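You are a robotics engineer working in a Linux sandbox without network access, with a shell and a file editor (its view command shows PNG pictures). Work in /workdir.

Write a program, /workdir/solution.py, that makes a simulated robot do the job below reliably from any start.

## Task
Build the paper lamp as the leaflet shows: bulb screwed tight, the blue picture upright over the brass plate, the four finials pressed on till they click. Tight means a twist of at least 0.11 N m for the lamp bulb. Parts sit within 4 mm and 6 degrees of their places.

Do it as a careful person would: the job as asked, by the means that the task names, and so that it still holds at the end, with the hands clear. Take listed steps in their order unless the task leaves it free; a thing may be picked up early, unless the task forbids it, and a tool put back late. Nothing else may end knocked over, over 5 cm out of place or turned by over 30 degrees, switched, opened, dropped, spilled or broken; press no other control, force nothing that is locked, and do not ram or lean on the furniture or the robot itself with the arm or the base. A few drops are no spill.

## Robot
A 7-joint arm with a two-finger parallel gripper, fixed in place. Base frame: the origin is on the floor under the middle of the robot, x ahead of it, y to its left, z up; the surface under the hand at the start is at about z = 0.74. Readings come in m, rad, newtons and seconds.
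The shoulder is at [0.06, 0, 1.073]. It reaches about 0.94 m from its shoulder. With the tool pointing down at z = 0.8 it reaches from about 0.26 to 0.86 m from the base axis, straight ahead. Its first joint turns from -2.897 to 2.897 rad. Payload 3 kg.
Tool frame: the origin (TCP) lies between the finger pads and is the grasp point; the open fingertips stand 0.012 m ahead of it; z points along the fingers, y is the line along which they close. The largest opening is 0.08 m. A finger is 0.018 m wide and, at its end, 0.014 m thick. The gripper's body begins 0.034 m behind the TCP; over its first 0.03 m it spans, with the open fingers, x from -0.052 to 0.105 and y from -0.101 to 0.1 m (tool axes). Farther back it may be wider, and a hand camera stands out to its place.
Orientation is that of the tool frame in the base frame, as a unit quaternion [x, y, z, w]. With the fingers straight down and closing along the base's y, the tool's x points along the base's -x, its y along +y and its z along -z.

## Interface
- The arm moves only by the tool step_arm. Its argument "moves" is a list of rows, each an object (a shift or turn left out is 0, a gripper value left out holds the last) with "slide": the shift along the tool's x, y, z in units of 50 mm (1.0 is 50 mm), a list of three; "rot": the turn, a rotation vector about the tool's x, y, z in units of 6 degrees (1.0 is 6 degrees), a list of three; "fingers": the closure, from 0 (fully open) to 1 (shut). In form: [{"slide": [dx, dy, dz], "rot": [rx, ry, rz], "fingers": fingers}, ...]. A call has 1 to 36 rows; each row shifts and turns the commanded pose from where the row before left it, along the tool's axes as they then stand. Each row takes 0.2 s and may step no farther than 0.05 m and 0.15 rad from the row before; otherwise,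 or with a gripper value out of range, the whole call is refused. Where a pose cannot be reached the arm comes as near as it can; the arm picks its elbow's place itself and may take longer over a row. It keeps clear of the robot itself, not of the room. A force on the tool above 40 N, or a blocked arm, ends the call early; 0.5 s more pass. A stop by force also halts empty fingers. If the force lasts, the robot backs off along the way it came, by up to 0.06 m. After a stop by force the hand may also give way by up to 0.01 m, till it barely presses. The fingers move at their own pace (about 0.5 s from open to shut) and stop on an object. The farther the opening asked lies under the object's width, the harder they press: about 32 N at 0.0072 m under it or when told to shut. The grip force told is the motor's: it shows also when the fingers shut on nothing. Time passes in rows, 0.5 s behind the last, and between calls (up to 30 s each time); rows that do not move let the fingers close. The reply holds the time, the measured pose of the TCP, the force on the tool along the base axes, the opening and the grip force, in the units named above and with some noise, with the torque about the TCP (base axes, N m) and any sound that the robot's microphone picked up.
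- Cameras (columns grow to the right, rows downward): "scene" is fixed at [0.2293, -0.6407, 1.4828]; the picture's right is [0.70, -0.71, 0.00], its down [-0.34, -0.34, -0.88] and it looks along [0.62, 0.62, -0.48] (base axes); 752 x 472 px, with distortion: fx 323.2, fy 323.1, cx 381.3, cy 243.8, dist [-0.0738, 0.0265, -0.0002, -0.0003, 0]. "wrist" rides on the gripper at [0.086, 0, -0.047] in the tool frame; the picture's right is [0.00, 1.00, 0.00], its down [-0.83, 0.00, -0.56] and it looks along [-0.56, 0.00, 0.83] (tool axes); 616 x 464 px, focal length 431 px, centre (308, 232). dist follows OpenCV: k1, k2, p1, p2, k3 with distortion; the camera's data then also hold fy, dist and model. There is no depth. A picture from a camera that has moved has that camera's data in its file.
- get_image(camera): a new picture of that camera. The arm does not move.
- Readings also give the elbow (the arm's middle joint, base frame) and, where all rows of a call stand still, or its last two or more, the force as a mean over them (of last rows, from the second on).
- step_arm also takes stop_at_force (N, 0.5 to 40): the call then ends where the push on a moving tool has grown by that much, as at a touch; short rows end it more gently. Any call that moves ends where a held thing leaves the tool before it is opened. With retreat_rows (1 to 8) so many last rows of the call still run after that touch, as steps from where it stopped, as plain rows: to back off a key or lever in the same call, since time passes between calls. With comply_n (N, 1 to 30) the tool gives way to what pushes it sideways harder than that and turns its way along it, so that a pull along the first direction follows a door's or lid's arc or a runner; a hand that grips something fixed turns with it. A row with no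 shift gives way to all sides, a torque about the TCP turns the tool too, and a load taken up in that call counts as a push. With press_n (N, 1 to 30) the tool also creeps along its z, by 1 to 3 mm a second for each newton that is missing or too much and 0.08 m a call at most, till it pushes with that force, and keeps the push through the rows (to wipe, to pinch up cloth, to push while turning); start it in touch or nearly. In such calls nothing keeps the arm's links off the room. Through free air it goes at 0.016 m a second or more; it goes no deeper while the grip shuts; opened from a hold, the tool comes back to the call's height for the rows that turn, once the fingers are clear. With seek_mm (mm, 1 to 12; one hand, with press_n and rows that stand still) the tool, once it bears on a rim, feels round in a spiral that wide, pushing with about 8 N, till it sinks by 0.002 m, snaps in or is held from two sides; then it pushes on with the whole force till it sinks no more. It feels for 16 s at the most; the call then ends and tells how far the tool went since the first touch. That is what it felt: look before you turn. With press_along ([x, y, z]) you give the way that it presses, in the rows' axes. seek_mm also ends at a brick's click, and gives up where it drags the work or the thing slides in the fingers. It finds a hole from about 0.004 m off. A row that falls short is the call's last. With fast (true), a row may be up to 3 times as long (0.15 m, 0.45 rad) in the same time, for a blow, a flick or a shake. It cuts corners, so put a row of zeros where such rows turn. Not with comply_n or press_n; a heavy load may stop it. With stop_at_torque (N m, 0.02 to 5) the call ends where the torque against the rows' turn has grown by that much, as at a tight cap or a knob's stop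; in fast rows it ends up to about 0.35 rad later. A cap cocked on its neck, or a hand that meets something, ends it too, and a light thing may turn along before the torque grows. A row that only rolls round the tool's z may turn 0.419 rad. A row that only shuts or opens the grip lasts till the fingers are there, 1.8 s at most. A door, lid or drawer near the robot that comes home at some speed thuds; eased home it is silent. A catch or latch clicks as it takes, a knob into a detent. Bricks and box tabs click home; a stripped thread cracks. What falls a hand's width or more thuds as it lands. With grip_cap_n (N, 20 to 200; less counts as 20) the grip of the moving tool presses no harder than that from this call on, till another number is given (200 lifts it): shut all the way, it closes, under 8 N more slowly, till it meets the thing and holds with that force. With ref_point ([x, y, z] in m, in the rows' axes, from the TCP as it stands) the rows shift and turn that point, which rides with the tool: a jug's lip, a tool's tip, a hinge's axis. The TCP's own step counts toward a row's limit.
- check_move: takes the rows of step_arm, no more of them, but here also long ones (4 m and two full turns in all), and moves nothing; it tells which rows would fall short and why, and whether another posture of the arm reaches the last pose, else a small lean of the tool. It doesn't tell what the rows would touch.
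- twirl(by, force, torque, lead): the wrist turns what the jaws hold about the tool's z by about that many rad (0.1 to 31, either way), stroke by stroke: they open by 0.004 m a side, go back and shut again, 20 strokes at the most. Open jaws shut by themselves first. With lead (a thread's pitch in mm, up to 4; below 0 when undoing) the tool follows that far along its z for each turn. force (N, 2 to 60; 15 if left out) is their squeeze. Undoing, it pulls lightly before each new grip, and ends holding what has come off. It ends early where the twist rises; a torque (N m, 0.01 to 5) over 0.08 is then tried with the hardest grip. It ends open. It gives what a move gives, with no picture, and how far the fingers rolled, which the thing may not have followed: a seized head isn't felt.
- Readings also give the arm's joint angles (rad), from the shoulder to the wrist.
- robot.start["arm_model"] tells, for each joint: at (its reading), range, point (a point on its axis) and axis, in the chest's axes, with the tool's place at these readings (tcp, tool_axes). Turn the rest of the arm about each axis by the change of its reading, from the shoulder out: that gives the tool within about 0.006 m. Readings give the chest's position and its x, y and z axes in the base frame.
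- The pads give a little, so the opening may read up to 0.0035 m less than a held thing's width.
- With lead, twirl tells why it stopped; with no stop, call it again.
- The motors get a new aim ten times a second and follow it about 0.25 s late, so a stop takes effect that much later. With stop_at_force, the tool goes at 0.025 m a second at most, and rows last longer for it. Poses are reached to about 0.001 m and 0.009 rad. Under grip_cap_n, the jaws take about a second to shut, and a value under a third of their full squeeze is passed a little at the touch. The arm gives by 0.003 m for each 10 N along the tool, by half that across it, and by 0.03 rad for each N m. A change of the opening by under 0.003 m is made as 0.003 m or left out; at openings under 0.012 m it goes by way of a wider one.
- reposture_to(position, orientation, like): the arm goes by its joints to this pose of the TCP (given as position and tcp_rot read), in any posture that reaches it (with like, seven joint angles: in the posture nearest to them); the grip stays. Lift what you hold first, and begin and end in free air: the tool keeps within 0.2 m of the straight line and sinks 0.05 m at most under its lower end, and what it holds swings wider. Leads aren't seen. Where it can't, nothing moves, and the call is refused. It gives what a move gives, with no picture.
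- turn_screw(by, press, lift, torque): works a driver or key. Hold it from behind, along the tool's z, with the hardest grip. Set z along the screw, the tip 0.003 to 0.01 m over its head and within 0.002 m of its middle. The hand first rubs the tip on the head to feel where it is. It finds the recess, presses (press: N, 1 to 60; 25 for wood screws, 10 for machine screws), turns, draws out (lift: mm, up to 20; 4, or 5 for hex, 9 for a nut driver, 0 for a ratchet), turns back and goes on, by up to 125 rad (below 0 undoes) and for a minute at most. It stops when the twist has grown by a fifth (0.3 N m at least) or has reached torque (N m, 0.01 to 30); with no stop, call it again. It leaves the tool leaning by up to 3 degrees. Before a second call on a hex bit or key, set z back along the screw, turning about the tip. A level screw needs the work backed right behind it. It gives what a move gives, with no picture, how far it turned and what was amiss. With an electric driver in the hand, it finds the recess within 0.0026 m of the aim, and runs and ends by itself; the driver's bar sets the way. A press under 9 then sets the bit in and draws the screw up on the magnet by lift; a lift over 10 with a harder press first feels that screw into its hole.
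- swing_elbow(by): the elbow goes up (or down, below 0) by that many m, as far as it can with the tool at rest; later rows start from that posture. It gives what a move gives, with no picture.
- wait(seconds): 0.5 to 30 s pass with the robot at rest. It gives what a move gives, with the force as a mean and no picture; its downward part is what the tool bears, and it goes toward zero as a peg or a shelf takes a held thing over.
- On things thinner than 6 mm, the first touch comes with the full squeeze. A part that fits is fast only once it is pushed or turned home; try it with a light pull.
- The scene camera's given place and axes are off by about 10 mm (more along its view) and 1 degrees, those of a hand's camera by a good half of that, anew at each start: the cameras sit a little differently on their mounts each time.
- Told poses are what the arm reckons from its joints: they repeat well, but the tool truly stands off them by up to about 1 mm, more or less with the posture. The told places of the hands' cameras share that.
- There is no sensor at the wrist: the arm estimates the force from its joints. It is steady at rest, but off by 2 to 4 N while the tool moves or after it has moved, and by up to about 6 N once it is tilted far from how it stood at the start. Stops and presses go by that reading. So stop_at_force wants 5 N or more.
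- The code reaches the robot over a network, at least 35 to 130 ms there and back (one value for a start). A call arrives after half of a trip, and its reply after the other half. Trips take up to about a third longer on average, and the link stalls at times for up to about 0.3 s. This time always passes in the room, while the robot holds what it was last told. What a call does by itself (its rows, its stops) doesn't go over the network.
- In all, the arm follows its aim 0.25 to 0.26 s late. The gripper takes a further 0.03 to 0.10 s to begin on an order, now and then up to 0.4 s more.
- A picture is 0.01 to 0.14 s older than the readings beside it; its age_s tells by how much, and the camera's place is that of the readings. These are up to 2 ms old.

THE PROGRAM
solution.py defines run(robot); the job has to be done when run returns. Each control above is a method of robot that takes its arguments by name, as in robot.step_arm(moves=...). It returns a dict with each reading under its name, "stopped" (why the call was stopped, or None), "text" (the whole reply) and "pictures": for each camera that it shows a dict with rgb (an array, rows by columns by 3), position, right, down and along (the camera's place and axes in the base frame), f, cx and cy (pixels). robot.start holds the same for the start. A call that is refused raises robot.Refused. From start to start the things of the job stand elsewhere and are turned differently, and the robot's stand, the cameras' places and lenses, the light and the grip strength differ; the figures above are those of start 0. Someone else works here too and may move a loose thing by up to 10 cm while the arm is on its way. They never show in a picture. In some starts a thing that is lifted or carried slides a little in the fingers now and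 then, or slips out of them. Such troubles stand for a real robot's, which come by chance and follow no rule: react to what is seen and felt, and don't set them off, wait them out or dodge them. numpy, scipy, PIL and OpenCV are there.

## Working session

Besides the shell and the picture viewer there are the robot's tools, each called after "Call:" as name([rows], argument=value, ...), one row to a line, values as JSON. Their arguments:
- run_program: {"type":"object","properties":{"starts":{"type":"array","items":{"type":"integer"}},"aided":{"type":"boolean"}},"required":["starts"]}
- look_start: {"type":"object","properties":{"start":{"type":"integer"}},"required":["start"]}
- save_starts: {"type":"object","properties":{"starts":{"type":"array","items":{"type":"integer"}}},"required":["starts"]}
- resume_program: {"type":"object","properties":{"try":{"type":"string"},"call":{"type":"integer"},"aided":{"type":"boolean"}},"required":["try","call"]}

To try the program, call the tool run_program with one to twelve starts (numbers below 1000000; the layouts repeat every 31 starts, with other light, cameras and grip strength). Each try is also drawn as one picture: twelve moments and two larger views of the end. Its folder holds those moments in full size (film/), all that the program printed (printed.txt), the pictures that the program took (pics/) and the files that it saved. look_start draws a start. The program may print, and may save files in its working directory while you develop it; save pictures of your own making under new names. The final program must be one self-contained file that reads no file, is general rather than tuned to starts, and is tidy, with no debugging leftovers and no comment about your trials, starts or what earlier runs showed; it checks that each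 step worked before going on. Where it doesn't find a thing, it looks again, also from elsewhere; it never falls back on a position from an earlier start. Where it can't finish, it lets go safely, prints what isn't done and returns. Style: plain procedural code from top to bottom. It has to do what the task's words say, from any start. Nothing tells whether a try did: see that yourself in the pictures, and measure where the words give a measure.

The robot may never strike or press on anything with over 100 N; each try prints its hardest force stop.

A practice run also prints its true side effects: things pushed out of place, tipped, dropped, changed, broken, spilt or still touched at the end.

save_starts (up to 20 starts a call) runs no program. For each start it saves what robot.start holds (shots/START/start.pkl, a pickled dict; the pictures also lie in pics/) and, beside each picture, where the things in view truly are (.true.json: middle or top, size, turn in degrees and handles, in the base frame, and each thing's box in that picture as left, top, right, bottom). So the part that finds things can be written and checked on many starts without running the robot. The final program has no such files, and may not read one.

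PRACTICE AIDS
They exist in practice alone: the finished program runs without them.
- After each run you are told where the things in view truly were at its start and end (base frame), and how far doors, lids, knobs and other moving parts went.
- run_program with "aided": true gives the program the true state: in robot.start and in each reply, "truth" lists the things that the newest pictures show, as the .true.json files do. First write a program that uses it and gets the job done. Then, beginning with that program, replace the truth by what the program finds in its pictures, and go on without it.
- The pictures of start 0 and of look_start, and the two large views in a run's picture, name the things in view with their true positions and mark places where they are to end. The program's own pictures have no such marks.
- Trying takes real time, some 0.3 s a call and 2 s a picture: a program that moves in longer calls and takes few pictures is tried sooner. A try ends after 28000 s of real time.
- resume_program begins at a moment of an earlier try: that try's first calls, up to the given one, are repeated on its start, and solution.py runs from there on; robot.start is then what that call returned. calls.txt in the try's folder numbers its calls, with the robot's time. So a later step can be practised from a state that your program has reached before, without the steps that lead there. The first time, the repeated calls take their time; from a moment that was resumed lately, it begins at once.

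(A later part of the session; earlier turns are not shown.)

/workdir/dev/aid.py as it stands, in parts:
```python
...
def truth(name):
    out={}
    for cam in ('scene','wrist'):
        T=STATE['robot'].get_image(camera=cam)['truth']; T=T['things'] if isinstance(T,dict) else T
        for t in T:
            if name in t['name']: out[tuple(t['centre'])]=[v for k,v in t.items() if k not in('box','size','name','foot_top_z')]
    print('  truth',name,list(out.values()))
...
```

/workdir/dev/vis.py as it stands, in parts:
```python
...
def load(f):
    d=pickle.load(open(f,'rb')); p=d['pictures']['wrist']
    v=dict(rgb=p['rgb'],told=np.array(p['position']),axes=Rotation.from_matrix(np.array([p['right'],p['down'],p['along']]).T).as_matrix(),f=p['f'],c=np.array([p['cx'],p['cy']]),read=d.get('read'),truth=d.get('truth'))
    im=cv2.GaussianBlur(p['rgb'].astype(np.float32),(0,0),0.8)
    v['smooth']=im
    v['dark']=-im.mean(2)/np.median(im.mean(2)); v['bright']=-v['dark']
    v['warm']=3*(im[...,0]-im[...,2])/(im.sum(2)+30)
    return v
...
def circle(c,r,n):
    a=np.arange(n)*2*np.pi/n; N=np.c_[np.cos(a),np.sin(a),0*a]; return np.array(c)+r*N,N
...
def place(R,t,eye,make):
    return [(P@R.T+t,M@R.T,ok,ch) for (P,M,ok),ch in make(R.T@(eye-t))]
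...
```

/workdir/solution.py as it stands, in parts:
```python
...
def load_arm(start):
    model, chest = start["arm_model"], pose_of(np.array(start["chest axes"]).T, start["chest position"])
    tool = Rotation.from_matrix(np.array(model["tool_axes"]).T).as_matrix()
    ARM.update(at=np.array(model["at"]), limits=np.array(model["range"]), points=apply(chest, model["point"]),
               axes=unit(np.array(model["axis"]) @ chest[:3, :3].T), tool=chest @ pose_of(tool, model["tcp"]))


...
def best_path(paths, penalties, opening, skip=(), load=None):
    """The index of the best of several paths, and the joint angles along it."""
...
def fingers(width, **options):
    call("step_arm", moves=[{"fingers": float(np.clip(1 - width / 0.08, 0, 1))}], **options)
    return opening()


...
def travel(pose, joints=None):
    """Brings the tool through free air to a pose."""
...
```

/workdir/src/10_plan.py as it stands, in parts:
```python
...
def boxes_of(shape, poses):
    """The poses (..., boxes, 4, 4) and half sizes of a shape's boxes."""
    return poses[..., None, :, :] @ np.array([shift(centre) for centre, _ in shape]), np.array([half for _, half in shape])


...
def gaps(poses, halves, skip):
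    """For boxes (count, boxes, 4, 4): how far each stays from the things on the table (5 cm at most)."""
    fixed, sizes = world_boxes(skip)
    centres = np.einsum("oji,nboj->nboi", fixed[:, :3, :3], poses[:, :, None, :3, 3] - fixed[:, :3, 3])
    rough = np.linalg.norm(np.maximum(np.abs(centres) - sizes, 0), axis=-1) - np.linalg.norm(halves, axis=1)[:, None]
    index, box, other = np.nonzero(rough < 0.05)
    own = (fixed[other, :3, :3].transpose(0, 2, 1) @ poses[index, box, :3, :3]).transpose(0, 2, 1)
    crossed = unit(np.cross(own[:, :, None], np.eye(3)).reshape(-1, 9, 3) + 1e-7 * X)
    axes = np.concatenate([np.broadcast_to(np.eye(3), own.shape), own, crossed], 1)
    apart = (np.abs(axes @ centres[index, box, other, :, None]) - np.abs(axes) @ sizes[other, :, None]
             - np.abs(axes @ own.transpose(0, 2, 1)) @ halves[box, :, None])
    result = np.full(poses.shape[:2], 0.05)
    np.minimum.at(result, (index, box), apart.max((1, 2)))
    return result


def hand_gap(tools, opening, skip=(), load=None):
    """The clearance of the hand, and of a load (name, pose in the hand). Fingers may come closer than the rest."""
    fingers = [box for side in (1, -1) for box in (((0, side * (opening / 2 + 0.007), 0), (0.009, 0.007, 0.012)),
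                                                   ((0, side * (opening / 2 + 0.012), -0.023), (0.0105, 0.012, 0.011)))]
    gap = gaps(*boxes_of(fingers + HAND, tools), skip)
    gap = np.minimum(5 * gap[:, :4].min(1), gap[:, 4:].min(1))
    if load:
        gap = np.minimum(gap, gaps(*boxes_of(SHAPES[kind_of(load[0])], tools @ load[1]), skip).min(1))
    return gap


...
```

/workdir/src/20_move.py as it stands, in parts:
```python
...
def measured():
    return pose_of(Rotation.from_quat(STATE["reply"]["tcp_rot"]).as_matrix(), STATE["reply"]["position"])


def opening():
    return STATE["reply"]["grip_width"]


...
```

View /tmp/m1.png

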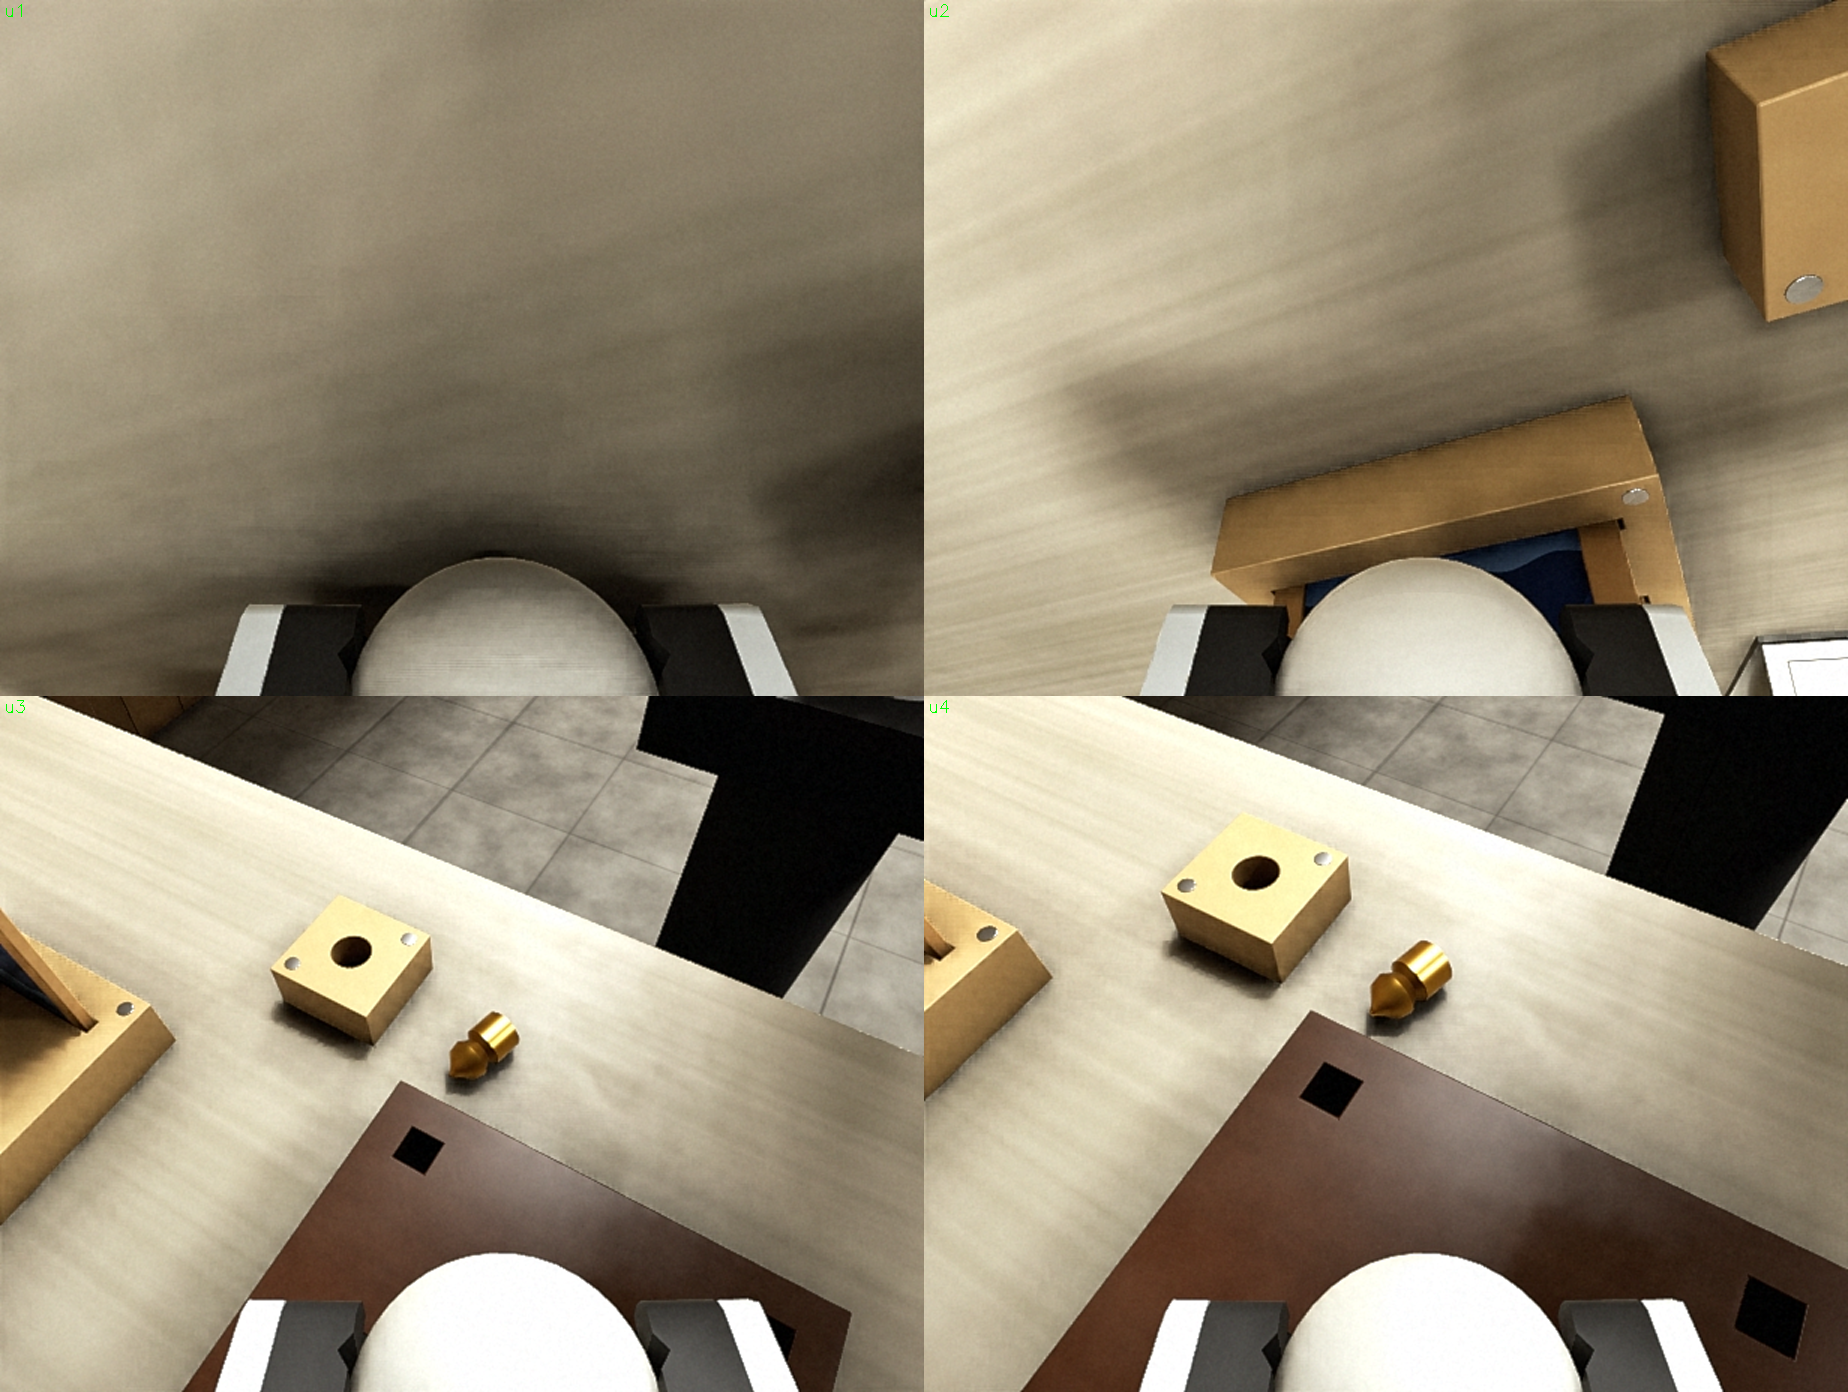

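View /tmp/m2.png

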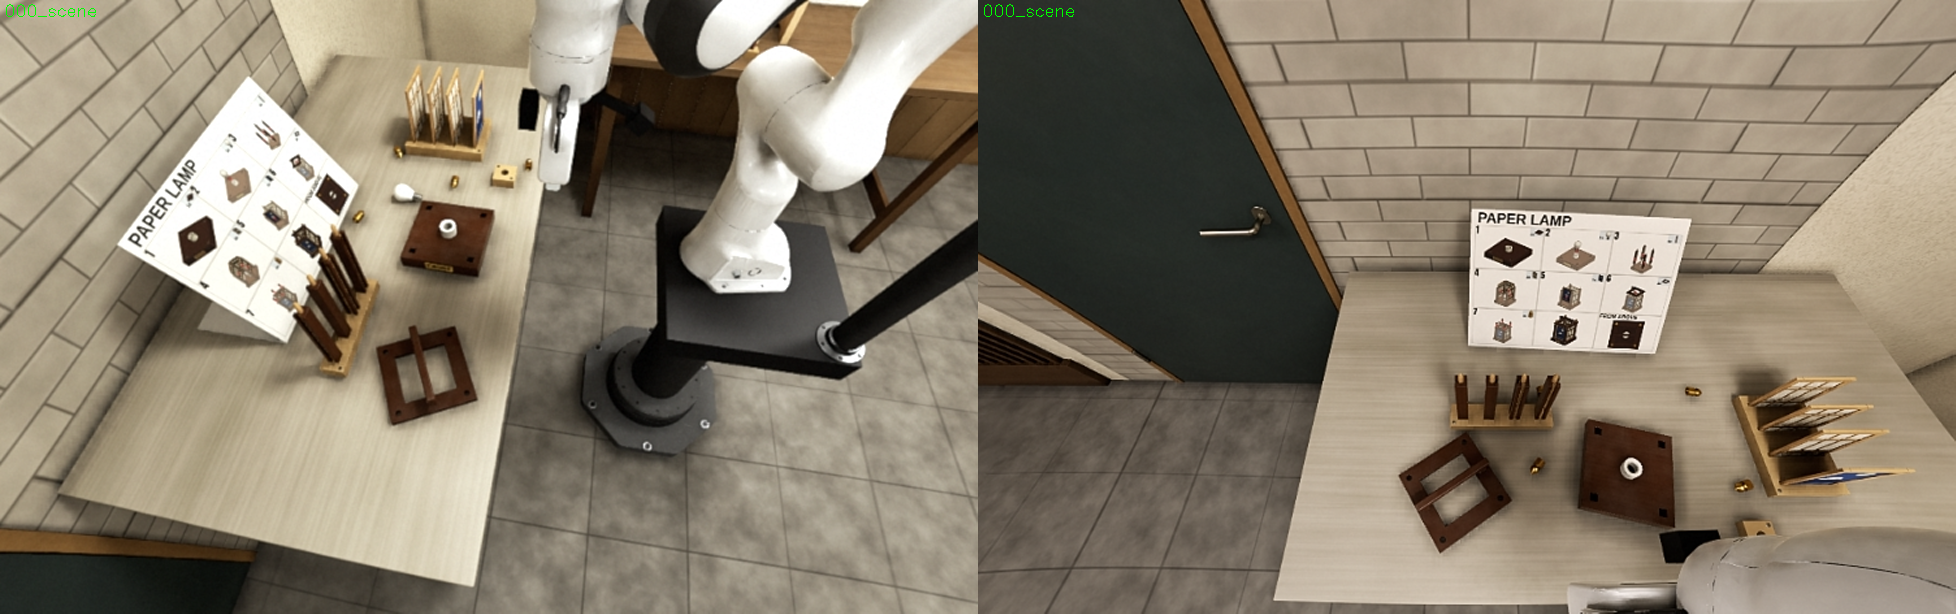

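```bash
cd /workdir && cp -r src src_old && cat > src/00_head.py <<'EOF'
"""Builds the paper lamp: bulb, four posts, three lattice panels, the picture, the top frame, four finials.

Every pose is a 4 x 4 matrix in the robot's base frame; lengths are in metres and angles in radians.
"""
import cv2
import numpy as np
from scipy import ndimage
from scipy.optimize import least_squares
from scipy.spatial.transform import Rotation

X, Y, Z = np.eye(3)
DEG = np.pi / 180
QUARTER = np.pi / 2
TABLE = 0.74

STATE = {}    # the robot, its last reply, the commanded pose and what the hand holds
ARM = {}      # the arm's joint axes and limits
CAMERA = {}   # the wrist camera's mount, the error of that mount and the colour cast
WORLD = {}    # name -> pose of everything on the table; a name is a kind, or "kind:number"
BUILT = {}    # name -> pose relative to the lamp's base, for the parts that are in place


class Trouble(Exception):
    """A step did not come off; it may be tried again after a new look."""


# ---------------------------------------------------------------- poses

def unit(v):
    return v / np.maximum(np.linalg.norm(v, axis=-1, keepdims=True), 1e-12)


def pose_of(rotation, place):
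    pose = np.eye(4)
    pose[:3, :3], pose[:3, 3] = rotation, place
    return pose


def shift(v):
    return pose_of(np.eye(3), v)


def turn(v):
    return pose_of(Rotation.from_rotvec(v).as_matrix(), 0)


def upright(x, y, z, yaw):
    return shift((x, y, z)) @ turn(Z * yaw)


def invert(pose):
    return pose_of(pose[:3, :3].T, -pose[:3, :3].T @ pose[:3, 3])


def apply(pose, points):
    return np.asarray(points) @ pose[:3, :3].T + pose[:3, 3]


def yaw_of(pose):
    return np.arctan2(pose[1, 0], pose[0, 0])


def heading(yaw):
    return np.array([np.cos(yaw), np.sin(yaw), 0])


def wrap(angle, period=2 * np.pi):
    return (angle + period / 2) % period - period / 2


def apart(a, b):
    return np.linalg.norm(a[:3, 3] - b[:3, 3])


def angle_between(a, b):
    return Rotation.from_matrix(a[:3, :3].T @ b[:3, :3]).magnitude()


def from_above(place, yaw, pitch=0.0):
    """Fingers down and the camera behind them as seen along yaw; pitch swings the fingers ahead."""
    return upright(*place, yaw) @ turn(Y * (np.pi - pitch))


def kind_of(name):
    return name.split(":")[0]


def names_of(kind):
    return [name for name in WORLD if kind_of(name) == kind]


# ---------------------------------------------------------------- the kit

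def solid(colour, profile, sides=32, stretch=(1, 1), at=(0, 0)):
    """A body with a regular section round z, from its profile of (height, radius) in millimetres."""
    angles = (np.arange(sides + 1) + 0.5) * 2 * np.pi / sides
    ring = np.stack([np.cos(angles), np.sin(angles)], 1) * stretch / np.cos(np.pi / sides)
    return colour, np.array([[(*(radius * point + at), height) for point in ring] for height, radius in profile]) / 1000


def cuboid(colour, half_x, half_y, low, high, at=(0, 0)):
    return solid(colour, [(low, 0), (low, 1), (high, 1), (high, 0)], 4, (half_x, half_y), at)


CORNERS = np.array([(-1, -1), (1, -1), (1, 1), (-1, 1)])
GLOBE = [(47 - 19 * np.cos(angle), 19 * np.sin(angle)) for angle in np.linspace(62, 180, 11) * DEG]

# The base, the racks and the block have their origin on top, a post where its shoulder rests, the others
# at their bottom. The brass plate and the face of a panel look along -y; a post's grooves open to +x and +y.
SOLIDS = {
    "base": [cuboid("dark", 80, 80, -30, 0), solid("white", [(0, 16.2), (21, 16.2), (21, 0)]),
             *(cuboid("black", 6.4, 6.4, -0.1, 0, 60 * corner) for corner in CORNERS)],
    "post": [cuboid("dark", 10, 10, 0, 160), solid("wood", [(160, 4), (178, 4), (183, 1.75), (183, 0)]),
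             cuboid("wood", 6, 6, -16, 0)],
    "panel": [cuboid("wood", 54, 2.5, 0, 158)],
    "frame": [solid("dark", [(6, 46), (0, 46), (0, 75), (12, 75), (12, 46), (6, 46)], 4), cuboid("dark", 72, 7, 46, 58),
              cuboid("dark", 6, 6, 12, 46, (58, 0)), cuboid("dark", 6, 6, 12, 46, (-58, 0))],
    "finial": [solid("brass", [(0, 0), (0, 9), (13.5, 9), (16.5, 6.3), (21.5, 8.7), (26, 7.7), (30.5, 3), (33.5, 0)])],
    "bulb": [solid("white", [(19, 9), *GLOBE]), solid("steel", [(0, 0), (0, 6), (2, 8.3), (19, 8.3)])],
    "post rack": [cuboid("wood", 22.5, 100, -24, 0)],
    "panel rack": [cuboid("wood", 67.5, 95, -28, 0)],
    "block": [cuboid("wood", 25, 25, -24, 0)],
    "leaflet": [cuboid("white", 211, 2, 0, 300)],
    "table": [cuboid("table", 2000, 2000, -200, 0)],
    "unseen": [cuboid("table", 500, 1000, 0, 265)],
}
SHAPES = {kind: [((grid.max((0, 1)) + grid.min((0, 1))) / 2, np.ptp(grid, axis=(0, 1)) / 2) for _, grid in solids]
          for kind, solids in SOLIDS.items()}
SLOTS = (-0.075, -0.025, 0.025, 0.075)   # along the y of either rack

# The hand without its fingers, as boxes (centre, half sizes): body, connector, camera and its stalk, flange.
HAND = [((0, 0, -0.052), (0.021, 0.102, 0.018)), ((0, 0, -0.118), (0.032, 0.104, 0.05)),
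        ((-0.04, 0, -0.067), (0.013, 0.018, 0.023)), ((0.092, 0, -0.057), (0.019, 0.017, 0.02)),
        ((0.055, 0, -0.075), (0.03, 0.007, 0.02)), ((0, 0, -0.16), (0.046, 0.046, 0.06))]


def finger_shape(opening):
    return [box for side in (1, -1) for box in (((0, side * (opening / 2 + 0.007), 0), (0.009, 0.007, 0.012)),
                                                ((0, side * (opening / 2 + 0.012), -0.023), (0.0105, 0.012, 0.011)))]


EOF
python3 - <<'EOF'
s=open('/workdir/src/10_plan.py').read()
old=s[s.index("    fingers = [box for side"):s.index("    gap = np.minimum(5 *")]
s=s.replace(old,"    gap = gaps(*boxes_of(finger_shape(opening) + HAND, tools), skip)\n")
s=s.replace("    apart = (np.abs(axes","    spaces = (np.abs(axes").replace("             - np.abs(axes @ own","              - np.abs(axes @ own").replace("apart.max((1, 2))","spaces.max((1, 2))")
open('/workdir/src/10_plan.py','w').write(s)
EOF
cat > src/30_see.py <<'EOF'
# ---------------------------------------------------------------- pictures

# What each material looks like beside the table: (brightness, warmth).
PALETTE = {"black": (0, 0), "dark": (0.25, 0), "steel": (0.5, -0.2), "brass": (0.6, 1), "wood": (1, 1),
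           "table": (1, 0), "white": (1.6, -0.3)}


def ramp(values, low, high):
    return np.clip((values - low) / (high - low), 0, 1)


def look():
    """A new picture of the wrist camera, with its colours taken relative to the table's."""
    picture = STATE["robot"].get_image(camera="wrist")["pictures"]["wrist"]
    rgb = cv2.GaussianBlur(picture["rgb"].astype(np.float32), (0, 0), 0.8)
    rgb /= CAMERA.setdefault("cast", unit(np.median(rgb[:340].reshape(-1, 3), 0)))
    red, green, blue = (rgb / np.percentile(rgb.mean(2), 60)).transpose(2, 0, 1)
    total = red + green + blue + 0.15
    dark = ramp((red - 1.6 * green + 0.6 * blue) / total, 0.02, 0.045)
    return {"told": camera_pose(picture), "focal": picture["f"], "centre": np.array([picture["cx"], picture["cy"]]) - 0.5,
            "tool": measured(), "opening": opening(), "load": STATE["load"],
            "tones": np.dstack([total / 3, 1.5 * (red - blue)]), "dark": dark,
            "wood": ramp((green - blue) / total, 0.02, 0.05) * ramp(red - blue, 0.1, 0.2) * (1 - dark),
            "brass": ramp((green - blue) / total, 0.06, 0.15) * ramp(red - blue, 0.1, 0.25),
            "white": ramp(blue, 0.9, 1.7), "blue": ramp((blue - red) / total, 0.04, 0.12)}


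def camera_pose(picture):
    axes = np.array([picture["right"], picture["down"], picture["along"]]).T
    return pose_of(Rotation.from_matrix(axes).as_matrix(), picture["position"])


def eye_of(view):
    return view["told"] @ CAMERA["error"]


def project(view, points):
    local = apply(invert(eye_of(view)), points)
    return view["centre"] + view["focal"] * local[..., :2] / np.maximum(local[..., 2:], 1e-3)


def sample(image, pixels):
    pixels = np.clip(pixels, -9, 9999).astype(np.float32)
    return cv2.remap(image, pixels[..., 0], pixels[..., 1], cv2.INTER_LINEAR, borderMode=cv2.BORDER_REPLICATE)


def in_picture(view, pixels, margin=4):
    return ((pixels > margin) & (pixels < np.array(view["dark"].shape[::-1]) - margin)).all(-1)


def scenery(view, skip):
    """The boxes of the known things, of the load and of the fingers: poses, half sizes and colours."""
    things = [(name, pose) for name, pose in WORLD.items() if name not in ("table", "unseen")]
    if view["load"]:
        things.append((view["load"][0], view["tool"] @ view["load"][1]))
    things = [(kind_of(name), pose) for name, pose in things if name not in skip]
    parts = [boxes_of(SHAPES[kind], pose) for kind, pose in things] + [boxes_of(finger_shape(view["opening"]), view["tool"])]
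    colours = [colour for kind, _ in things for colour, _ in SOLIDS[kind]] + ["black"] * 4
    return (np.concatenate([part[0] for part in parts]), np.concatenate([part[1] for part in parts]),
            np.array([PALETTE[colour] for colour in colours]))


def first_hit(view, points, skip):
    """Follows the rays to points: how far beyond each point it meets a known thing, and that thing's colour."""
    poses, halves, colours = scenery(view, skip)
    eye = eye_of(view)[:3, 3]
    starts = np.einsum("bji,bj->bi", poses[:, :3, :3], eye - poses[:, :3, 3])
    ways = np.einsum("bji,nj->nbi", poses[:, :3, :3], unit(points - eye)) + 1e-12
    enter = ((-np.sign(ways) * halves - starts) / ways).max(2)
    leave = ((np.sign(ways) * halves - starts) / ways).min(2)
    depth = np.where((enter < leave) & (leave > 0), enter, np.inf)
    beyond = depth.min(1) - np.linalg.norm(points - eye, axis=1)
    return beyond, np.where(np.isinf(beyond)[:, None], PALETTE["table"], colours[depth.argmin(1)])


def facing_values(view, channel, points, normal, skip):
    """A channel's values at rows of points on a face, masked where they are hidden or seen too flat."""
    pixels = project(view, points)
    seen = first_hit(view, points.reshape(-1, 3), skip)[0].reshape(points.shape[:2]) > -0.003
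    seen &= in_picture(view, pixels) & (unit(eye_of(view)[:3, 3] - points) @ normal > 0.2)
    return np.ma.array(sample(channel, pixels), mask=~seen)


# ---------------------------------------------------------------- fitting a thing's outline

def creases(solids):
    """Points along the convex edges: place, stretch of edge, the normals of the two faces, and colour."""
    rows = []
    for colour, grid in solids:
        faces = unit(np.cross(grid[:-1, 1:] - grid[1:, :-1], grid[1:, 1:] - grid[:-1, :-1]))
        for edges in ((grid[1:-1, :-1], grid[1:-1, 1:], faces[1:], faces[:-1]),
                      (grid[:-1, :-1], grid[1:, :-1], np.roll(faces, 1, 1), faces)):
            for start, end, left, right in zip(*(array.reshape(-1, 3) for array in edges)):
                if np.cross(left, right) @ (end - start) > 1e-7:
                    count = int(np.linalg.norm(end - start) / 0.004) + 1
                    rows += [(*(start + (end - start) * (k + 0.5) / count), *((end - start) / count), *left, *right,
                              *PALETTE[colour]) for k in range(count)]
    return np.split(np.array(rows), [3, 6, 9, 12], 1)


CREASES = {kind: creases(solids) for kind, solids in SOLIDS.items() if kind not in ("table", "unseen")}


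def outline(view, name, pose):
    """The part of a thing's outline that should show: points, outward normals in the picture, contrast, pixel length."""
    points, stretches, left, right, colours = CREASES[kind_of(name)]
    eye = eye_of(view)
    rays = points - apply(invert(pose), eye[:3, 3])
    rim = ((left * rays).sum(1) > 0) != ((right * rays).sum(1) > 0)
    outward = unit(np.cross(stretches, rays))
    outward = (outward * np.sign((outward * (left + right)).sum(1))[:, None])[rim] @ pose[:3, :3].T
    points, ends = apply(pose, points[rim]), apply(pose, points[rim] + stretches[rim])
    beyond, behind = first_hit(view, points + 0.0015 * outward, [name])
    contrast, pixels = colours[rim] - behind, project(view, points)
    shows = (beyond > -0.001) & (np.linalg.norm(contrast, axis=1) > 0.1) & in_picture(view, pixels)
    return (points[shows], unit(outward[shows] @ eye[:3, :2]), unit(contrast[shows]),
            np.linalg.norm(project(view, ends) - pixels, axis=1)[shows])


def find_edges(view, pixels, normals, contrast, reach):
    """How far along its normal each pixel's edge lies, and how sure that edge is (0 to 1)."""
    steps = np.arange(-round(reach) - 1.5, round(reach) + 1.6, 0.5)
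    line, aside = pixels[:, None] + steps[:, None] * normals[:, None], normals[:, None, ::-1] * (1.2, -1.2)
    tones = sum(sample(view["tones"], line + side * aside) for side in (-1, 0, 1)) / 3
    profile = (tones * contrast[:, None]).sum(2)
    drop, steps, each = profile[:, :-4] - profile[:, 4:], steps[2:-2], np.arange(len(pixels))
    best = 1 + (drop * np.exp(-0.5 * (steps / reach) ** 2))[:, 1:-1].argmax(1)
    for _ in range(3):
        before, peak, after = drop[each, best - 1], drop[each, best], drop[each, best + 1]
        offsets = steps[best] + 0.25 * np.clip((before - after) / np.minimum(before - 2 * peak + after, -1e-9), -2, 2)
        best = np.clip(best + np.argmax([before, peak, after], 0) - 1, 1, len(steps) - 2)
    return offsets, ramp(peak / (tones[each, best, 0] + 0.15), 0.03, 0.12) * (peak >= np.maximum(before, after))


def fit(views, name, pose, freedom, spread, pivot=None):
    """Draws a thing's outline onto the edges in the views, from up to spread metres off.

    freedom gives the likely shifts and turns in the pivot's axes (level axes at the thing, if left out).
    Returns the pose, the share of the outline that was found, and the found length in pixels.
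    """
    pivot = shift(pose[:3, 3]) if pivot is None else pivot
    start, change, stiffness = pose, np.zeros(6), np.diag(np.maximum(freedom, 1e-6) ** -2.0)
    for count in range(7):
        rows = []
        for view in views:
            points, normals, contrast, lengths = outline(view, name, pose)
            if len(points):
                pixels, local = project(view, points), apply(invert(eye_of(view)), points)
                reach = np.clip(spread * view["focal"] / np.median(local[:, 2]) * 0.55 ** count, 2.5, 40)
                offsets, sure = find_edges(view, pixels, normals, contrast, reach)
                pull = np.c_[normals, -(normals * local[:, :2]).sum(1) / local[:, 2]] * view["focal"] / local[:, 2:]
                pull = pull @ eye_of(view)[:3, :3].T @ pivot[:3, :3]
                rows.append(np.c_[pull, np.cross(apply(invert(pivot), points) - change[:3], pull),
                                  offsets, sure, lengths, 0 * sure + reach])
        if not rows:
            return start, 0, 0
        rows = np.vstack(rows)
        rates, (offsets, sure, lengths, reach), step = rows[:, :6], rows[:, 6:].T, np.zeros(6)
        for scale in np.geomspace(1, 0.25, 5):
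            weights = sure * np.minimum(lengths, 6) / 6 / (1 + ((offsets - rates @ step) / (scale * reach)) ** 2) ** 2
            step = np.linalg.solve(rates.T @ (rates * weights[:, None]) + stiffness,
                                   rates.T @ (weights * offsets) - stiffness @ change)
        change = change + step
        pose = pivot @ shift(change[:3]) @ turn(change[3:]) @ invert(pivot) @ start
    found = lengths @ (sure * ramp(np.abs(offsets - rates @ step), 2, 1))
    return pose, found / lengths.sum(), found


# ---------------------------------------------------------------- searching the table

# How each thing rests on the table: the colour and the half sizes of its plan, the height of that plan,
# its pose over the middle of the plan, and the number of turns that look alike in the plan but not in outline.
RESTS = {
    "base": ("dark", (0.08, 0.08), 0.033, shift(Z * 0.033), [0]),
    "frame": ("dark", (0.075, 0.075), 0.012, np.eye(4), [0, 90]),
    "post rack": ("wood", (0.0225, 0.1), 0.024, shift(Z * 0.024), [0]),
    "panel rack": ("wood", (0.0675, 0.095), 0.028, shift(Z * 0.028), [0]),
    "block": ("wood", (0.025, 0.025), 0.024, shift(Z * 0.024), [0]),
    "leaflet": ("white", (0.215, 0.04), 0, shift(-Y * 0.04) @ turn(-X * 27 * DEG), [0, 180]),
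    "finial": ("brass", (0.015, 0.008), 0.009, shift((-0.015, 0, 0.009)) @ turn(Y * QUARTER), [0, 180]),
    "bulb": ("white", (0.016, 0.016), 0.019, shift(Z * 0.019) @ turn(Y * 75 * DEG) @ shift(-Z * 0.047), range(0, 360, 30)),
}
ON_TABLE = (0.01, 0.01, 0.0005, 0, 0, 0.3)


def open_ground(view, skip):
    """The mask of the pixels that no known thing covers."""
    mask = np.ones(view["dark"].shape, np.float32)
    poses, halves, _ = scenery(view, skip)
    for pose, half in zip(poses, halves):
        corners = apply(pose, np.array([(*corner, side) for corner in CORNERS for side in (-1, 1)]) * (half + 0.002))
        if apply(invert(eye_of(view)), corners)[:, 2].min() > 0.01:
            cv2.fillConvexPoly(mask, cv2.convexHull(project(view, corners).round().astype(np.int32)), 0)
    return mask


def likely_places(views, name, count):
    """Matches a thing's plan with the table as seen from above; returns the best places, each as a level pose."""
    colour, half, height = RESTS[kind_of(name)][:3]
    cell = 0.002 if max(half) < 0.03 else 0.004
    xs, ys = np.meshgrid(np.arange(0.25, 1.15, cell), np.arange(-0.7, 0.9, cell), indexing="ij")
    grid, values, seen = np.dstack([xs, ys, 0 * xs + TABLE + height]), 0, 1e-6
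    for view in views:
        pixels = project(view, grid)
        weight = sample(open_ground(view, [name]), pixels) * in_picture(view, pixels, 0)
        values, seen = values + weight * sample(view[colour], pixels), seen + weight
    plan, size = (values / seen).astype(np.float32), int(np.hypot(*half) / cell) + 7
    offsets = np.dstack(np.mgrid[-size:size + 1, -size:size + 1]) * cell
    yaws, scores = np.arange(0, QUARTER if half[0] == half[1] else np.pi, min(0.4, 1.5 * cell / max(half))), []
    for yaw in yaws:
        local = np.abs(offsets @ turn(Z * yaw)[:2, :2])
        outside = (local - half).max(2)
        if name == "frame":
            outside = np.maximum(outside, 0.046 - local.max(2))
        inner, outer = outside < 0, (outside > cell) & (outside < 5 * cell)
        scores.append(cv2.filter2D(plan, -1, inner / inner.sum() - outer / outer.sum()))
    best = np.max(scores, 0)
    peaks = np.argwhere((best == ndimage.maximum_filter(best, int(2 * min(half) / cell) + 3)) & (best > 0.15))
    peaks = sorted(map(tuple, peaks), key=lambda peak: -best[peak])[:count]
    return [upright(xs[peak], ys[peak], TABLE, yaws[np.argmax([score[peak] for score in scores])]) for peak in peaks]


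def fit_resting(views, name, place):
    """Fits a thing that rests at about this place, in each of the turns that its plan leaves open."""
    rest, turns = RESTS[kind_of(name)][3:]
    return max((fit(views, name, place @ turn(Z * angle * DEG) @ rest, ON_TABLE, 0.008, shift(place[:3, 3]))
                for angle in turns), key=lambda result: result[2])
EOF
cat > dev/off.py <<'EOF'
# offline harness: exec the sources, replay pickled pictures
import glob,pickle,time,sys
for f in sorted(glob.glob('/workdir/src/*.py')): exec(compile(open(f).read(),f,'exec'))
np.set_printoptions(precision=4, suppress=True, linewidth=200)
class Fake:
    def get_image(s,camera): return s.d
FAKE=Fake()
def lv(f,load=None):
    FAKE.d=pickle.load(open(f,'rb')); STATE.update(robot=FAKE,reply=FAKE.d['read'],load=load); v=look(); v['rgb']=FAKE.d['pictures']['wrist']['rgb']; return v
def draw(v,things,sc=2,crop=None):
    im=cv2.resize(np.ascontiguousarray(v['rgb'][:,:,::-1]),None,fx=sc,fy=sc,interpolation=cv2.INTER_CUBIC)
    for n,p in things:
        P,N,C,L=outline(v,n,p)
        if not len(P): continue
        px=project(v,P); o,s=find_edges(v,px,N,C,2.5)
        for q,a,b in zip(px,o,s): cv2.circle(im,tuple(int(a) for a in np.round(((q+0.5)*sc-0.5)*4)),4,(0,255,0) if b*ramp(abs(a),2,1)>0.5 else (0,0,255),-1,cv2.LINE_AA,2)
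    if crop is not None:
        c=(project(v,crop[0])*sc).astype(int); h=crop[1]; im=cv2.copyMakeBorder(im,h,h,h,h,0); c=np.clip(c,0,np.array(im.shape[1::-1])-2*h); im=im[c[1]:c[1]+2*h,c[0]:c[0]+2*h]
    return im
def tile(ims,cols,out='/tmp/m1.png'):
    ims=list(ims)
    while len(ims)%cols: ims.append(ims[0]*0)
    cv2.imwrite(out,np.vstack([np.hstack(ims[i:i+cols]) for i in range(0,len(ims),cols)]))
EOF
cat > dev/t1.py <<'EOF'
exec(open('/workdir/dev/off.py').read())
ims=[]
for d in sorted(glob.glob('runs/00[78]_*')):
    CAMERA.clear(); WORLD.clear(); e=pickle.load(open(d+'/eye.pk','rb')); CAMERA['error']=shift(e[:3])@turn(e[3:6])
    T=pickle.load(open(d+'/truth.pk','rb'))
    V=[lv(d+'/s%d.pkl'%i) for i in (1,0,2)]
    print(d)
    for name in ('base','frame','leaflet','panel rack','post rack','block','bulb','finial:0'):
        t=time.time(); P=likely_places(V,name,6 if 'fin' in name else 3); R=[fit_resting(V,name,p) for p in P]
        print('  %-10s'%name,' '.join('(%.3f %.3f %4.0f %.2f %d)'%(*r[0][:2,3],yaw_of(r[0])/DEG,r[1],r[2]) for r in R),'%.1fs'%(time.time()-t))
        if 'fin' in name:
            for i,r in enumerate(R):
                if r[1]>0.5: WORLD['finial:%d'%i]=r[0]
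        else: WORLD[name]=max(R,key=lambda r:r[1])[0]
        if 'rack' in name:
            for i,s in enumerate(SLOTS): WORLD[name[:-5]+':%d'%i]=WORLD[name]@shift((0,s,-0.022 if 'panel' in name else 0))
    ims.append(draw(V[0],WORLD.items(),1.5))
tile(ims[:4],2); tile(ims[4:8],2,'/tmp/m2.png')
EOF
python3 dev/t1.py
```

```text
runs/007_start52
  base       (0.830 -0.026   78 0.84 1217) (0.628 0.406   68 0.25 360) (0.840 0.369   53 0.16 204) 0.5s
  frame      (0.630 0.413  158 0.76 1670) (0.872 0.345   -1 0.21 398) (0.887 0.449   63 0.19 289) 0.7s
  leaflet    (0.936 0.099  -95 0.26 163) (0.494 0.505  -90 0.34 545) (0.495 -0.346  -90 0.47 388) 1.5s
  panel rack (0.741 -0.178   90 0.29 234) (0.805 0.340  153 0.14 151) 0.7s
  post rack  (0.800 0.341    0 0.68 551) (0.727 -0.278   79 0.13 46) (0.765 -0.284   92 0.20 70) 0.6s
  block      (0.581 -0.097    0 0.88 283) (0.661 -0.279   49 0.19 27) (0.793 -0.278   50 0.33 43) 0.6s
  bulb       (0.956 0.246   93 0.37 49) (0.953 -0.162 -149 0.64 170) (0.946 -0.050  -70 0.45 95) 2.1s
  finial:0   (0.747 0.160  -15 0.71 157) (0.843 0.107   81 0.65 144) (0.576 0.257   75 0.78 178) (0.615 -0.180 -168 0.96 85) (0.804 -0.281  124 0.71 52) (0.747 -0.281  175 0.74 53) 1.0s
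runs/008_start33
  base       (0.614 0.058   -2 0.85 1536) (0.589 0.354   28 0.30 449) (0.689 -0.280   90 0.30 293) 0.4s
  frame      (0.590 0.360  117 0.85 1915) (0.683 -0.253   99 0.20 324) (0.824 0.326    2 0.23 524) 0.8s
  leaflet    (0.926 0.087  -91 0.12 101) (0.444 0.455  -90 0.35 625) (0.445 -0.322  -90 0.42 361) 1.5s
  panel rack (0.687 -0.286   -0 0.18 126) (0.762 0.294   22 0.11 130) 0.5s
  post rack  (0.751 0.291   -0 0.77 697) (0.775 -0.282   -0 0.42 133) (0.612 -0.282   -0 0.36 119) 0.5s
  block      (0.530 -0.139    0 0.40 111) (0.786 -0.208   -4 0.20 46) (0.792 -0.335   42 0.24 39) 0.6s
  bulb       (0.705 -0.053   -1 0.87 235) (0.947 -0.062  -54 0.22 40) (0.958 0.115  -77 0.42 75) 1.8s
  finial:0   (0.834 0.036  109 0.95 144) (0.811 -0.208  -47 0.85 134) (0.645 -0.129  121 0.96 144) (0.763 -0.319 -106 0.43 26) (0.778 -0.202 -129 0.45 65) (0.597 -0.245 -150 0.44 51) 0.7s
runs/008_start34
  base       (0.770 0.041   82 0.80 1351) (0.604 0.467   62 0.30 403) (0.731 0.485   79 0.18 223) 0.3s
  frame      (0.606 0.470   62 0.76 1588) (0.717 0.419  158 0.21 481) (0.820 0.469  177 0.14 311) 0.5s
  leaflet    (0.442 0.601  -90 0.40 379) (0.906 0.227  -73 0.13 110) (0.630 0.737   -4 0.04 13) 1.2s
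  panel rack (0.712 -0.121   90 0.59 592) (0.761 0.443   21 0.11 95) 0.5s
  post rack  (0.749 0.439    0 0.76 601) (0.602 -0.147  -25 0.10 53) (0.614 -0.140    1 0.37 202) 0.6s
  block      (0.529 -0.001   -0 0.95 346) (0.601 -0.076   55 0.18 40) (0.709 0.242   25 0.07 29) 0.6s
  bulb       (0.514 0.076   13 0.87 297) (0.963 0.112  -83 0.42 62) (0.893 0.349   71 0.36 80) 2.1s
  finial:0   (0.709 0.244  -16 0.94 169) (0.779 0.184   14 0.93 212) (0.479 -0.066 -170 0.91 137) (0.465 -0.143  -90 0.95 102) (0.591 -0.173 -179 0.48 53) (0.591 -0.177  111 0.50 55) 1.0s
runs/008_start37
  base       (0.723 -0.031    9 0.91 1358) (0.616 0.466   -2 0.24 312) (0.684 -0.237   84 0.24 260) 0.4s
  frame      (0.614 0.470  174 0.69 1484) (0.731 0.467    2 0.15 347) (0.678 -0.200   95 0.23 418) 0.7s
  leaflet    (0.444 0.505  -90 0.34 486) (0.909 -0.022  -84 0.13 113) (0.903 0.080  -87 0.18 169) 1.5s
  panel rack (0.684 -0.237   -1 0.17 131) (0.744 0.341  145 0.09 95) 0.6s
  post rack  (0.751 0.341   -0 0.70 571) (0.776 -0.236   -0 0.32 113) (0.776 -0.232   -0 0.31 113) 0.6s
  block      (0.773 -0.177   88 0.35 78) (0.791 -0.280   49 0.23 38) (0.529 -0.099    0 0.89 272) 0.7s
  bulb       (0.971 -0.151  -75 0.42 41) (0.939 0.179   -8 0.16 37) (0.957 -0.066  -76 0.37 65) 2.2s
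  finial:0   (0.622 0.179 -165 0.92 203) (0.567 0.342  -51 0.73 76) (0.675 0.186   69 0.87 197) (0.772 0.122  -70 0.79 181) (0.761 -0.277 -131 0.52 35) (0.762 -0.182 -153 0.29 41) 1.0s
runs/008_start38
  base       (0.647 0.042    2 0.79 1404) (0.517 0.413   10 0.30 413) (0.613 -0.145   -0 0.17 243) 0.4s
  frame      (0.516 0.420   11 0.67 1361) (0.619 -0.102   90 0.31 568) (0.770 0.463  178 0.13 288) 0.7s
  leaflet    (0.392 0.607  -90 0.46 361) (0.393 0.227  -90 0.42 595) (0.393 0.338  -90 0.42 533) 1.6s
  panel rack (0.646 -0.119   90 0.49 467) (0.691 0.442  158 0.08 76) 0.6s
  post rack  (0.700 0.441   -0 0.74 570) (0.513 -0.058   26 0.15 90) (0.483 0.075  179 0.28 206) 0.7s
  block      (0.480 0.000    0 0.78 337) (0.767 0.178   42 0.00 0) (0.706 0.184   21 0.00 0) 0.7s
  bulb       (0.463 0.462  118 0.13 10) (0.445 0.099   69 0.81 120) (0.976 0.202  100 0.32 52) 2.1s
  finial:0   (0.762 0.163 -108 0.82 188) (0.695 0.193  140 0.77 172) (0.594 0.217   -4 0.77 169) (0.665 0.286 -158 0.85 122) (0.433 -0.477  126 0.58 47) (0.535 -0.142  100 0.43 34) 0.9s
runs/008_start39
  base       (0.542 0.212   77 0.74 1278) (0.517 0.514   34 0.27 299) (0.546 -0.117   20 0.17 228) 0.3s
  frame      (0.517 0.529  124 0.80 1329) (0.513 -0.105   -0 0.24 499) (0.712 0.413    6 0.16 363) 0.6s
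  leaflet    (0.343 0.596  -90 0.43 310) (0.343 0.400  -90 0.28 275) (0.868 0.345  -71 0.13 109) 1.5s
  panel rack (0.590 -0.121   90 0.80 788) (0.654 0.427   35 0.11 107) 0.6s
  post rack  (0.651 0.440    0 0.80 600) (0.477 0.000   93 0.13 99) (0.440 -0.004   86 0.17 105) 0.7s
  block      (0.429 -0.001    0 0.81 278) (0.685 0.034   10 0.08 29) (0.690 0.012   15 0.12 39) 0.7s
  bulb       (0.425 0.064 -174 0.43 84) (0.815 0.156  -96 0.35 125) (0.852 0.515   22 0.20 33) 2.3s
  finial:0   (0.715 0.354    5 0.95 138) (0.704 0.044  -73 0.93 140) (0.517 -0.021   -3 0.92 145) (0.566 0.365  -24 0.96 144) 0.8s
runs/008_start45
  base       (0.658 0.253   83 0.78 1407) (0.512 0.569   10 0.32 324) (0.615 -0.087   34 0.12 178) 0.4s
  frame      (0.511 0.583   10 0.76 974) (0.619 -0.052   90 0.30 688) (0.768 0.535  179 0.13 243) 0.7s
  leaflet    (0.393 0.402  -90 0.35 498) (0.393 0.617  -90 0.44 355) (0.890 0.300  -72 0.12 106) 1.6s
  panel rack (0.650 -0.070   89 0.46 473) (0.699 0.479  154 0.06 58) 0.6s
  post rack  (0.700 0.491   -0 0.77 524) (0.547 -0.102    1 0.40 215) 0.6s
  block      (0.480 0.049   -1 0.91 316) (0.547 -0.034   33 0.21 36) (0.692 0.122   57 0.10 49) 0.7s
  bulb       (0.430 0.217   31 0.60 206) (0.863 0.027  -63 0.40 111) (0.396 0.413  -62 0.24 33) 2.4s
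  finial:0   (0.649 0.393  -62 0.91 137) (0.636 0.592   16 0.99 73) (0.713 0.140   -0 0.81 188) (0.593 0.383   25 0.98 147) (0.553 -0.053   47 0.42 37) (0.536 -0.119 -139 0.69 68) 1.1s
runs/008_start48
  base       (0.769 0.196   13 0.52 1001) (0.603 0.447   63 0.27 376) (0.734 0.480   84 0.16 206) 0.4s
  frame      (0.612 0.452   63 0.45 994) (0.713 0.414  168 0.17 394) (0.820 0.474 -179 0.12 266) 0.7s
  leaflet    (0.439 0.620  -89 0.36 336) (0.913 0.135  -92 0.51 452) (0.919 0.228  -95 0.24 188) 1.6s
  panel rack (0.711 -0.121   91 0.55 566) (0.755 0.443   22 0.08 69) 0.6s
  post rack  (0.743 0.440    1 0.43 341) (0.603 -0.148  -18 0.09 49) (0.613 -0.157    1 0.27 131) 0.6s
  block      (0.531 -0.005    1 0.63 225) (0.602 -0.081   56 0.17 35) (0.722 -0.037   15 0.07 12) 0.6s
  bulb       (0.926 -0.144 -153 0.49 131) (0.441 0.735   68 0.30 44) (0.443 0.413  -60 0.30 63) 2.3s
  finial:0   (0.626 0.045   -7 0.58 118) (0.774 0.012  143 0.66 98) (0.724 -0.043 -160 0.67 98) (0.463 0.405  152 0.55 84) (0.590 -0.179 -176 0.32 37) (0.590 -0.179 -177 0.32 36) 0.9s
runs/008_start49
  base       (0.532 0.284   76 0.73 1268) (0.503 0.543   57 0.23 232) (0.610 -0.132   -0 0.28 420) 0.4s
  frame      (0.499 0.553  143 0.81 1223) (0.618 -0.100   91 0.26 591) (0.769 0.471 -180 0.12 271) 0.7s
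  leaflet    (0.394 0.596  -90 0.45 448) (0.603 0.737   -8 0.03 10) (0.394 0.303  -90 0.43 702) 1.6s
  panel rack (0.641 -0.120   90 0.71 745) (0.713 0.446   20 0.12 124) 0.6s
  post rack  (0.701 0.440    0 0.76 601) (0.520 0.055  144 0.11 116) (0.495 -0.074    7 0.19 141) 0.7s
  block      (0.481 0.000    0 0.85 328) (0.520 0.104    2 0.09 45) (0.522 0.103   15 0.06 28) 0.6s
  bulb       (0.592 0.128   25 0.86 352) (0.924 -0.097    6 0.18 32) (0.852 -0.000 -100 0.40 109) 1.8s
  finial:0   (0.688 0.305  160 0.88 132) (0.523 0.095   50 0.90 210) (0.666 0.442  -10 0.96 144) (0.523 -0.061  -27 0.90 126) 0.7s
runs/008_start58
  base       (0.839 0.079   59 0.87 1480) (0.647 0.402   37 0.28 412) (0.849 0.360   63 0.16 196) 0.3s
  frame      (0.639 0.403   37 0.81 1785) (0.417 -0.459   -0 0.35 196) (0.873 0.344   -1 0.19 341) 0.6s
  leaflet    (0.494 0.507  -90 0.35 546) (0.495 -0.340  -90 0.40 352) (0.494 0.427  -90 0.34 628) 1.3s
  panel rack (0.740 -0.220   90 0.82 652) (0.837 0.333  174 0.14 136) 0.5s
  post rack  (0.800 0.339   -0 0.73 588) (0.575 -0.042    9 0.15 121) (0.610 -0.037  158 0.09 74) 0.7s
  block      (0.581 -0.100   -1 0.94 258) (0.549 0.030   42 0.00 1) (0.639 0.032   36 0.04 17) 0.6s
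  bulb       (0.661 -0.033  -81 0.79 212) (0.974 0.139   70 0.33 41) (0.971 -0.048  -75 0.53 39) 1.8s
  finial:0   (0.543 0.040  124 0.76 176) (0.638 0.034  -60 0.91 149) (0.650 0.112  -55 0.84 189) (0.553 0.187  154 0.84 190) (0.442 -0.512  -34 0.41 29) (0.452 -0.497  -99 0.44 36) 1.0s
runs/008_start62
  base       (0.605 -0.013    0 0.87 1431) (0.551 0.400   -2 0.28 381) (0.609 -0.289   36 0.11 107) 0.4s
  frame      (0.550 0.401  176 0.75 1614) (0.670 0.393   -3 0.19 425) (0.620 -0.258   90 0.28 458) 0.7s
  leaflet    (0.393 0.454  -90 0.37 457) (0.905 -0.034  -80 0.13 113) (0.785 0.029 -104 0.88 1075) 1.6s
  panel rack (0.639 -0.271   90 0.84 626) (0.701 0.288   30 0.08 88) 0.5s
  post rack  (0.701 0.289 -180 0.77 684) (0.702 0.202 -179 0.42 422) 0.6s
  block      (0.669 0.106   11 0.14 67) (0.669 0.106   11 0.14 66) (0.669 0.106   11 0.14 67) 0.7s
  bulb       (0.400 0.600   68 0.32 42) (0.516 -0.260  155 0.80 194) (0.436 -0.253 -112 0.20 33) 2.3s
  finial:0   (0.442 0.206  -36 0.96 136) (0.472 -0.078  160 0.96 125) (0.580 0.138  -54 0.95 212) (0.378 -0.541 -125 0.55 31) 0.8s
```

```bash
cd /workdir && cat > src/40_stock.py <<'EOF'
# ---------------------------------------------------------------- looking round

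def aimed(eye, target, yaw):
    """The tool pose that has the camera at eye and looking at target, with the top of the picture towards yaw."""
    along = unit(np.subtract(target, eye))
    right = unit(np.cross(along, heading(yaw)))
    return pose_of(np.c_[right, np.cross(along, right), along], eye) @ invert(CAMERA["mount"])


def look_from(tools, penalties=0):
    """Takes a picture from the best of some tool poses; the list is empty if the arm can take none of them."""
    try:
        index, joints = best_path([[tool] for tool in tools], penalties, opening(), load=STATE["load"])
    except Trouble:
        return []
    travel(tools[index], joints[0])
    return [look()]


def look_at(target, side, slope, distance):
    """Looks down at a point from about the given side (a yaw) and slope; upright hands are preferred."""
    choices = [(side + swing * DEG, slope + rise * DEG, roll * DEG)
               for swing in (0, -30, 30) for rise in (0, 12) for roll in (0, 45, -45, 80, -80, 135, -135, 180)]
    tools = [aimed(target + distance * (np.cos(up) * heading(yaw) + np.sin(up) * Z), target, yaw + roll)
             for yaw, up, roll in choices]
    return look_from(tools, np.array([abs(yaw - side) + 2 * (up - slope) + 0.6 * abs(roll) for yaw, up, roll in choices]))


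def survey(offset=0.0):
    """Pictures of the whole table from high above; an offset gives other viewpoints."""
    fingers(0.08)
    views = []
    for radius, bearing in ((0.55, 50), (0.55, 12), (0.55, -25), (0.8, -18), (0.8, 8), (0.8, 32)):
        yaw = bearing * DEG + offset
        views += look_from([aimed(radius * heading(yaw) + (1.3 - drop) * Z, 1.06 * radius * heading(yaw) + TABLE * Z, yaw + roll)
                            for drop in (0, 0.08) for roll in (0, -0.5, 0.5)], np.array([0, 0.3, 0.3, 1, 1.3, 1.3]))
    return views
EOF
cat > dev/ex8.py <<'EOF'
_look=look; N=[0,'v']
def look():
    r=STATE['robot'].get_image(camera='wrist'); r['read']=STATE['reply']; pickle.dump(r,open('%s%d.pkl'%(N[1],N[0]),'wb')); N[0]+=1
    class F:
        def get_image(s,camera): return r
    rb=STATE['robot']; STATE['robot']=F(); v=_look(); STATE['robot']=rb; return v
def tag(t): N[:]=[0,t]
def run(robot):
    STATE.update(robot=robot,reply=robot.start,load=None); STATE['aim']=measured(); load_arm(robot.start)
    CAMERA.update(mount=invert(measured())@camera_pose(robot.start['pictures']['wrist']),error=np.eye(4))
    WORLD.update(table=shift(Z*TABLE),unseen=shift((0.83,0,TABLE)))
    tag('s'); V=survey(); print(len(V))
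    b=likely_places(V,'base',1)[0]; c=b[:3,3]+Z*0.033
    tag('b')
    for k in range(4): print(len(look_at(c,yaw_of(b)+k*QUARTER,56*DEG,0.38)),end='')
    az=np.arctan2(c[1],c[0]); print(len(look_at(c,az,88*DEG,0.36)))
    T=[t for c in('scene','wrist') for t in (lambda T:T['things'] if isinstance(T,dict) else T)(robot.get_image(camera=c)['truth'])]
    p=np.mean([t['centre'] for t in T if t['name']=='lamp post'],0)
    tag('p')
    for a in (135,225): print(len(look_at(p+Z*0.01,a*DEG,45*DEG,0.3)),end='')
    print(robot.start['clock'],STATE['reply']['clock'])
EOF
cat src/*.py dev/aid.py dev/ex8.py > solution.py
```

```text
(no output)
```

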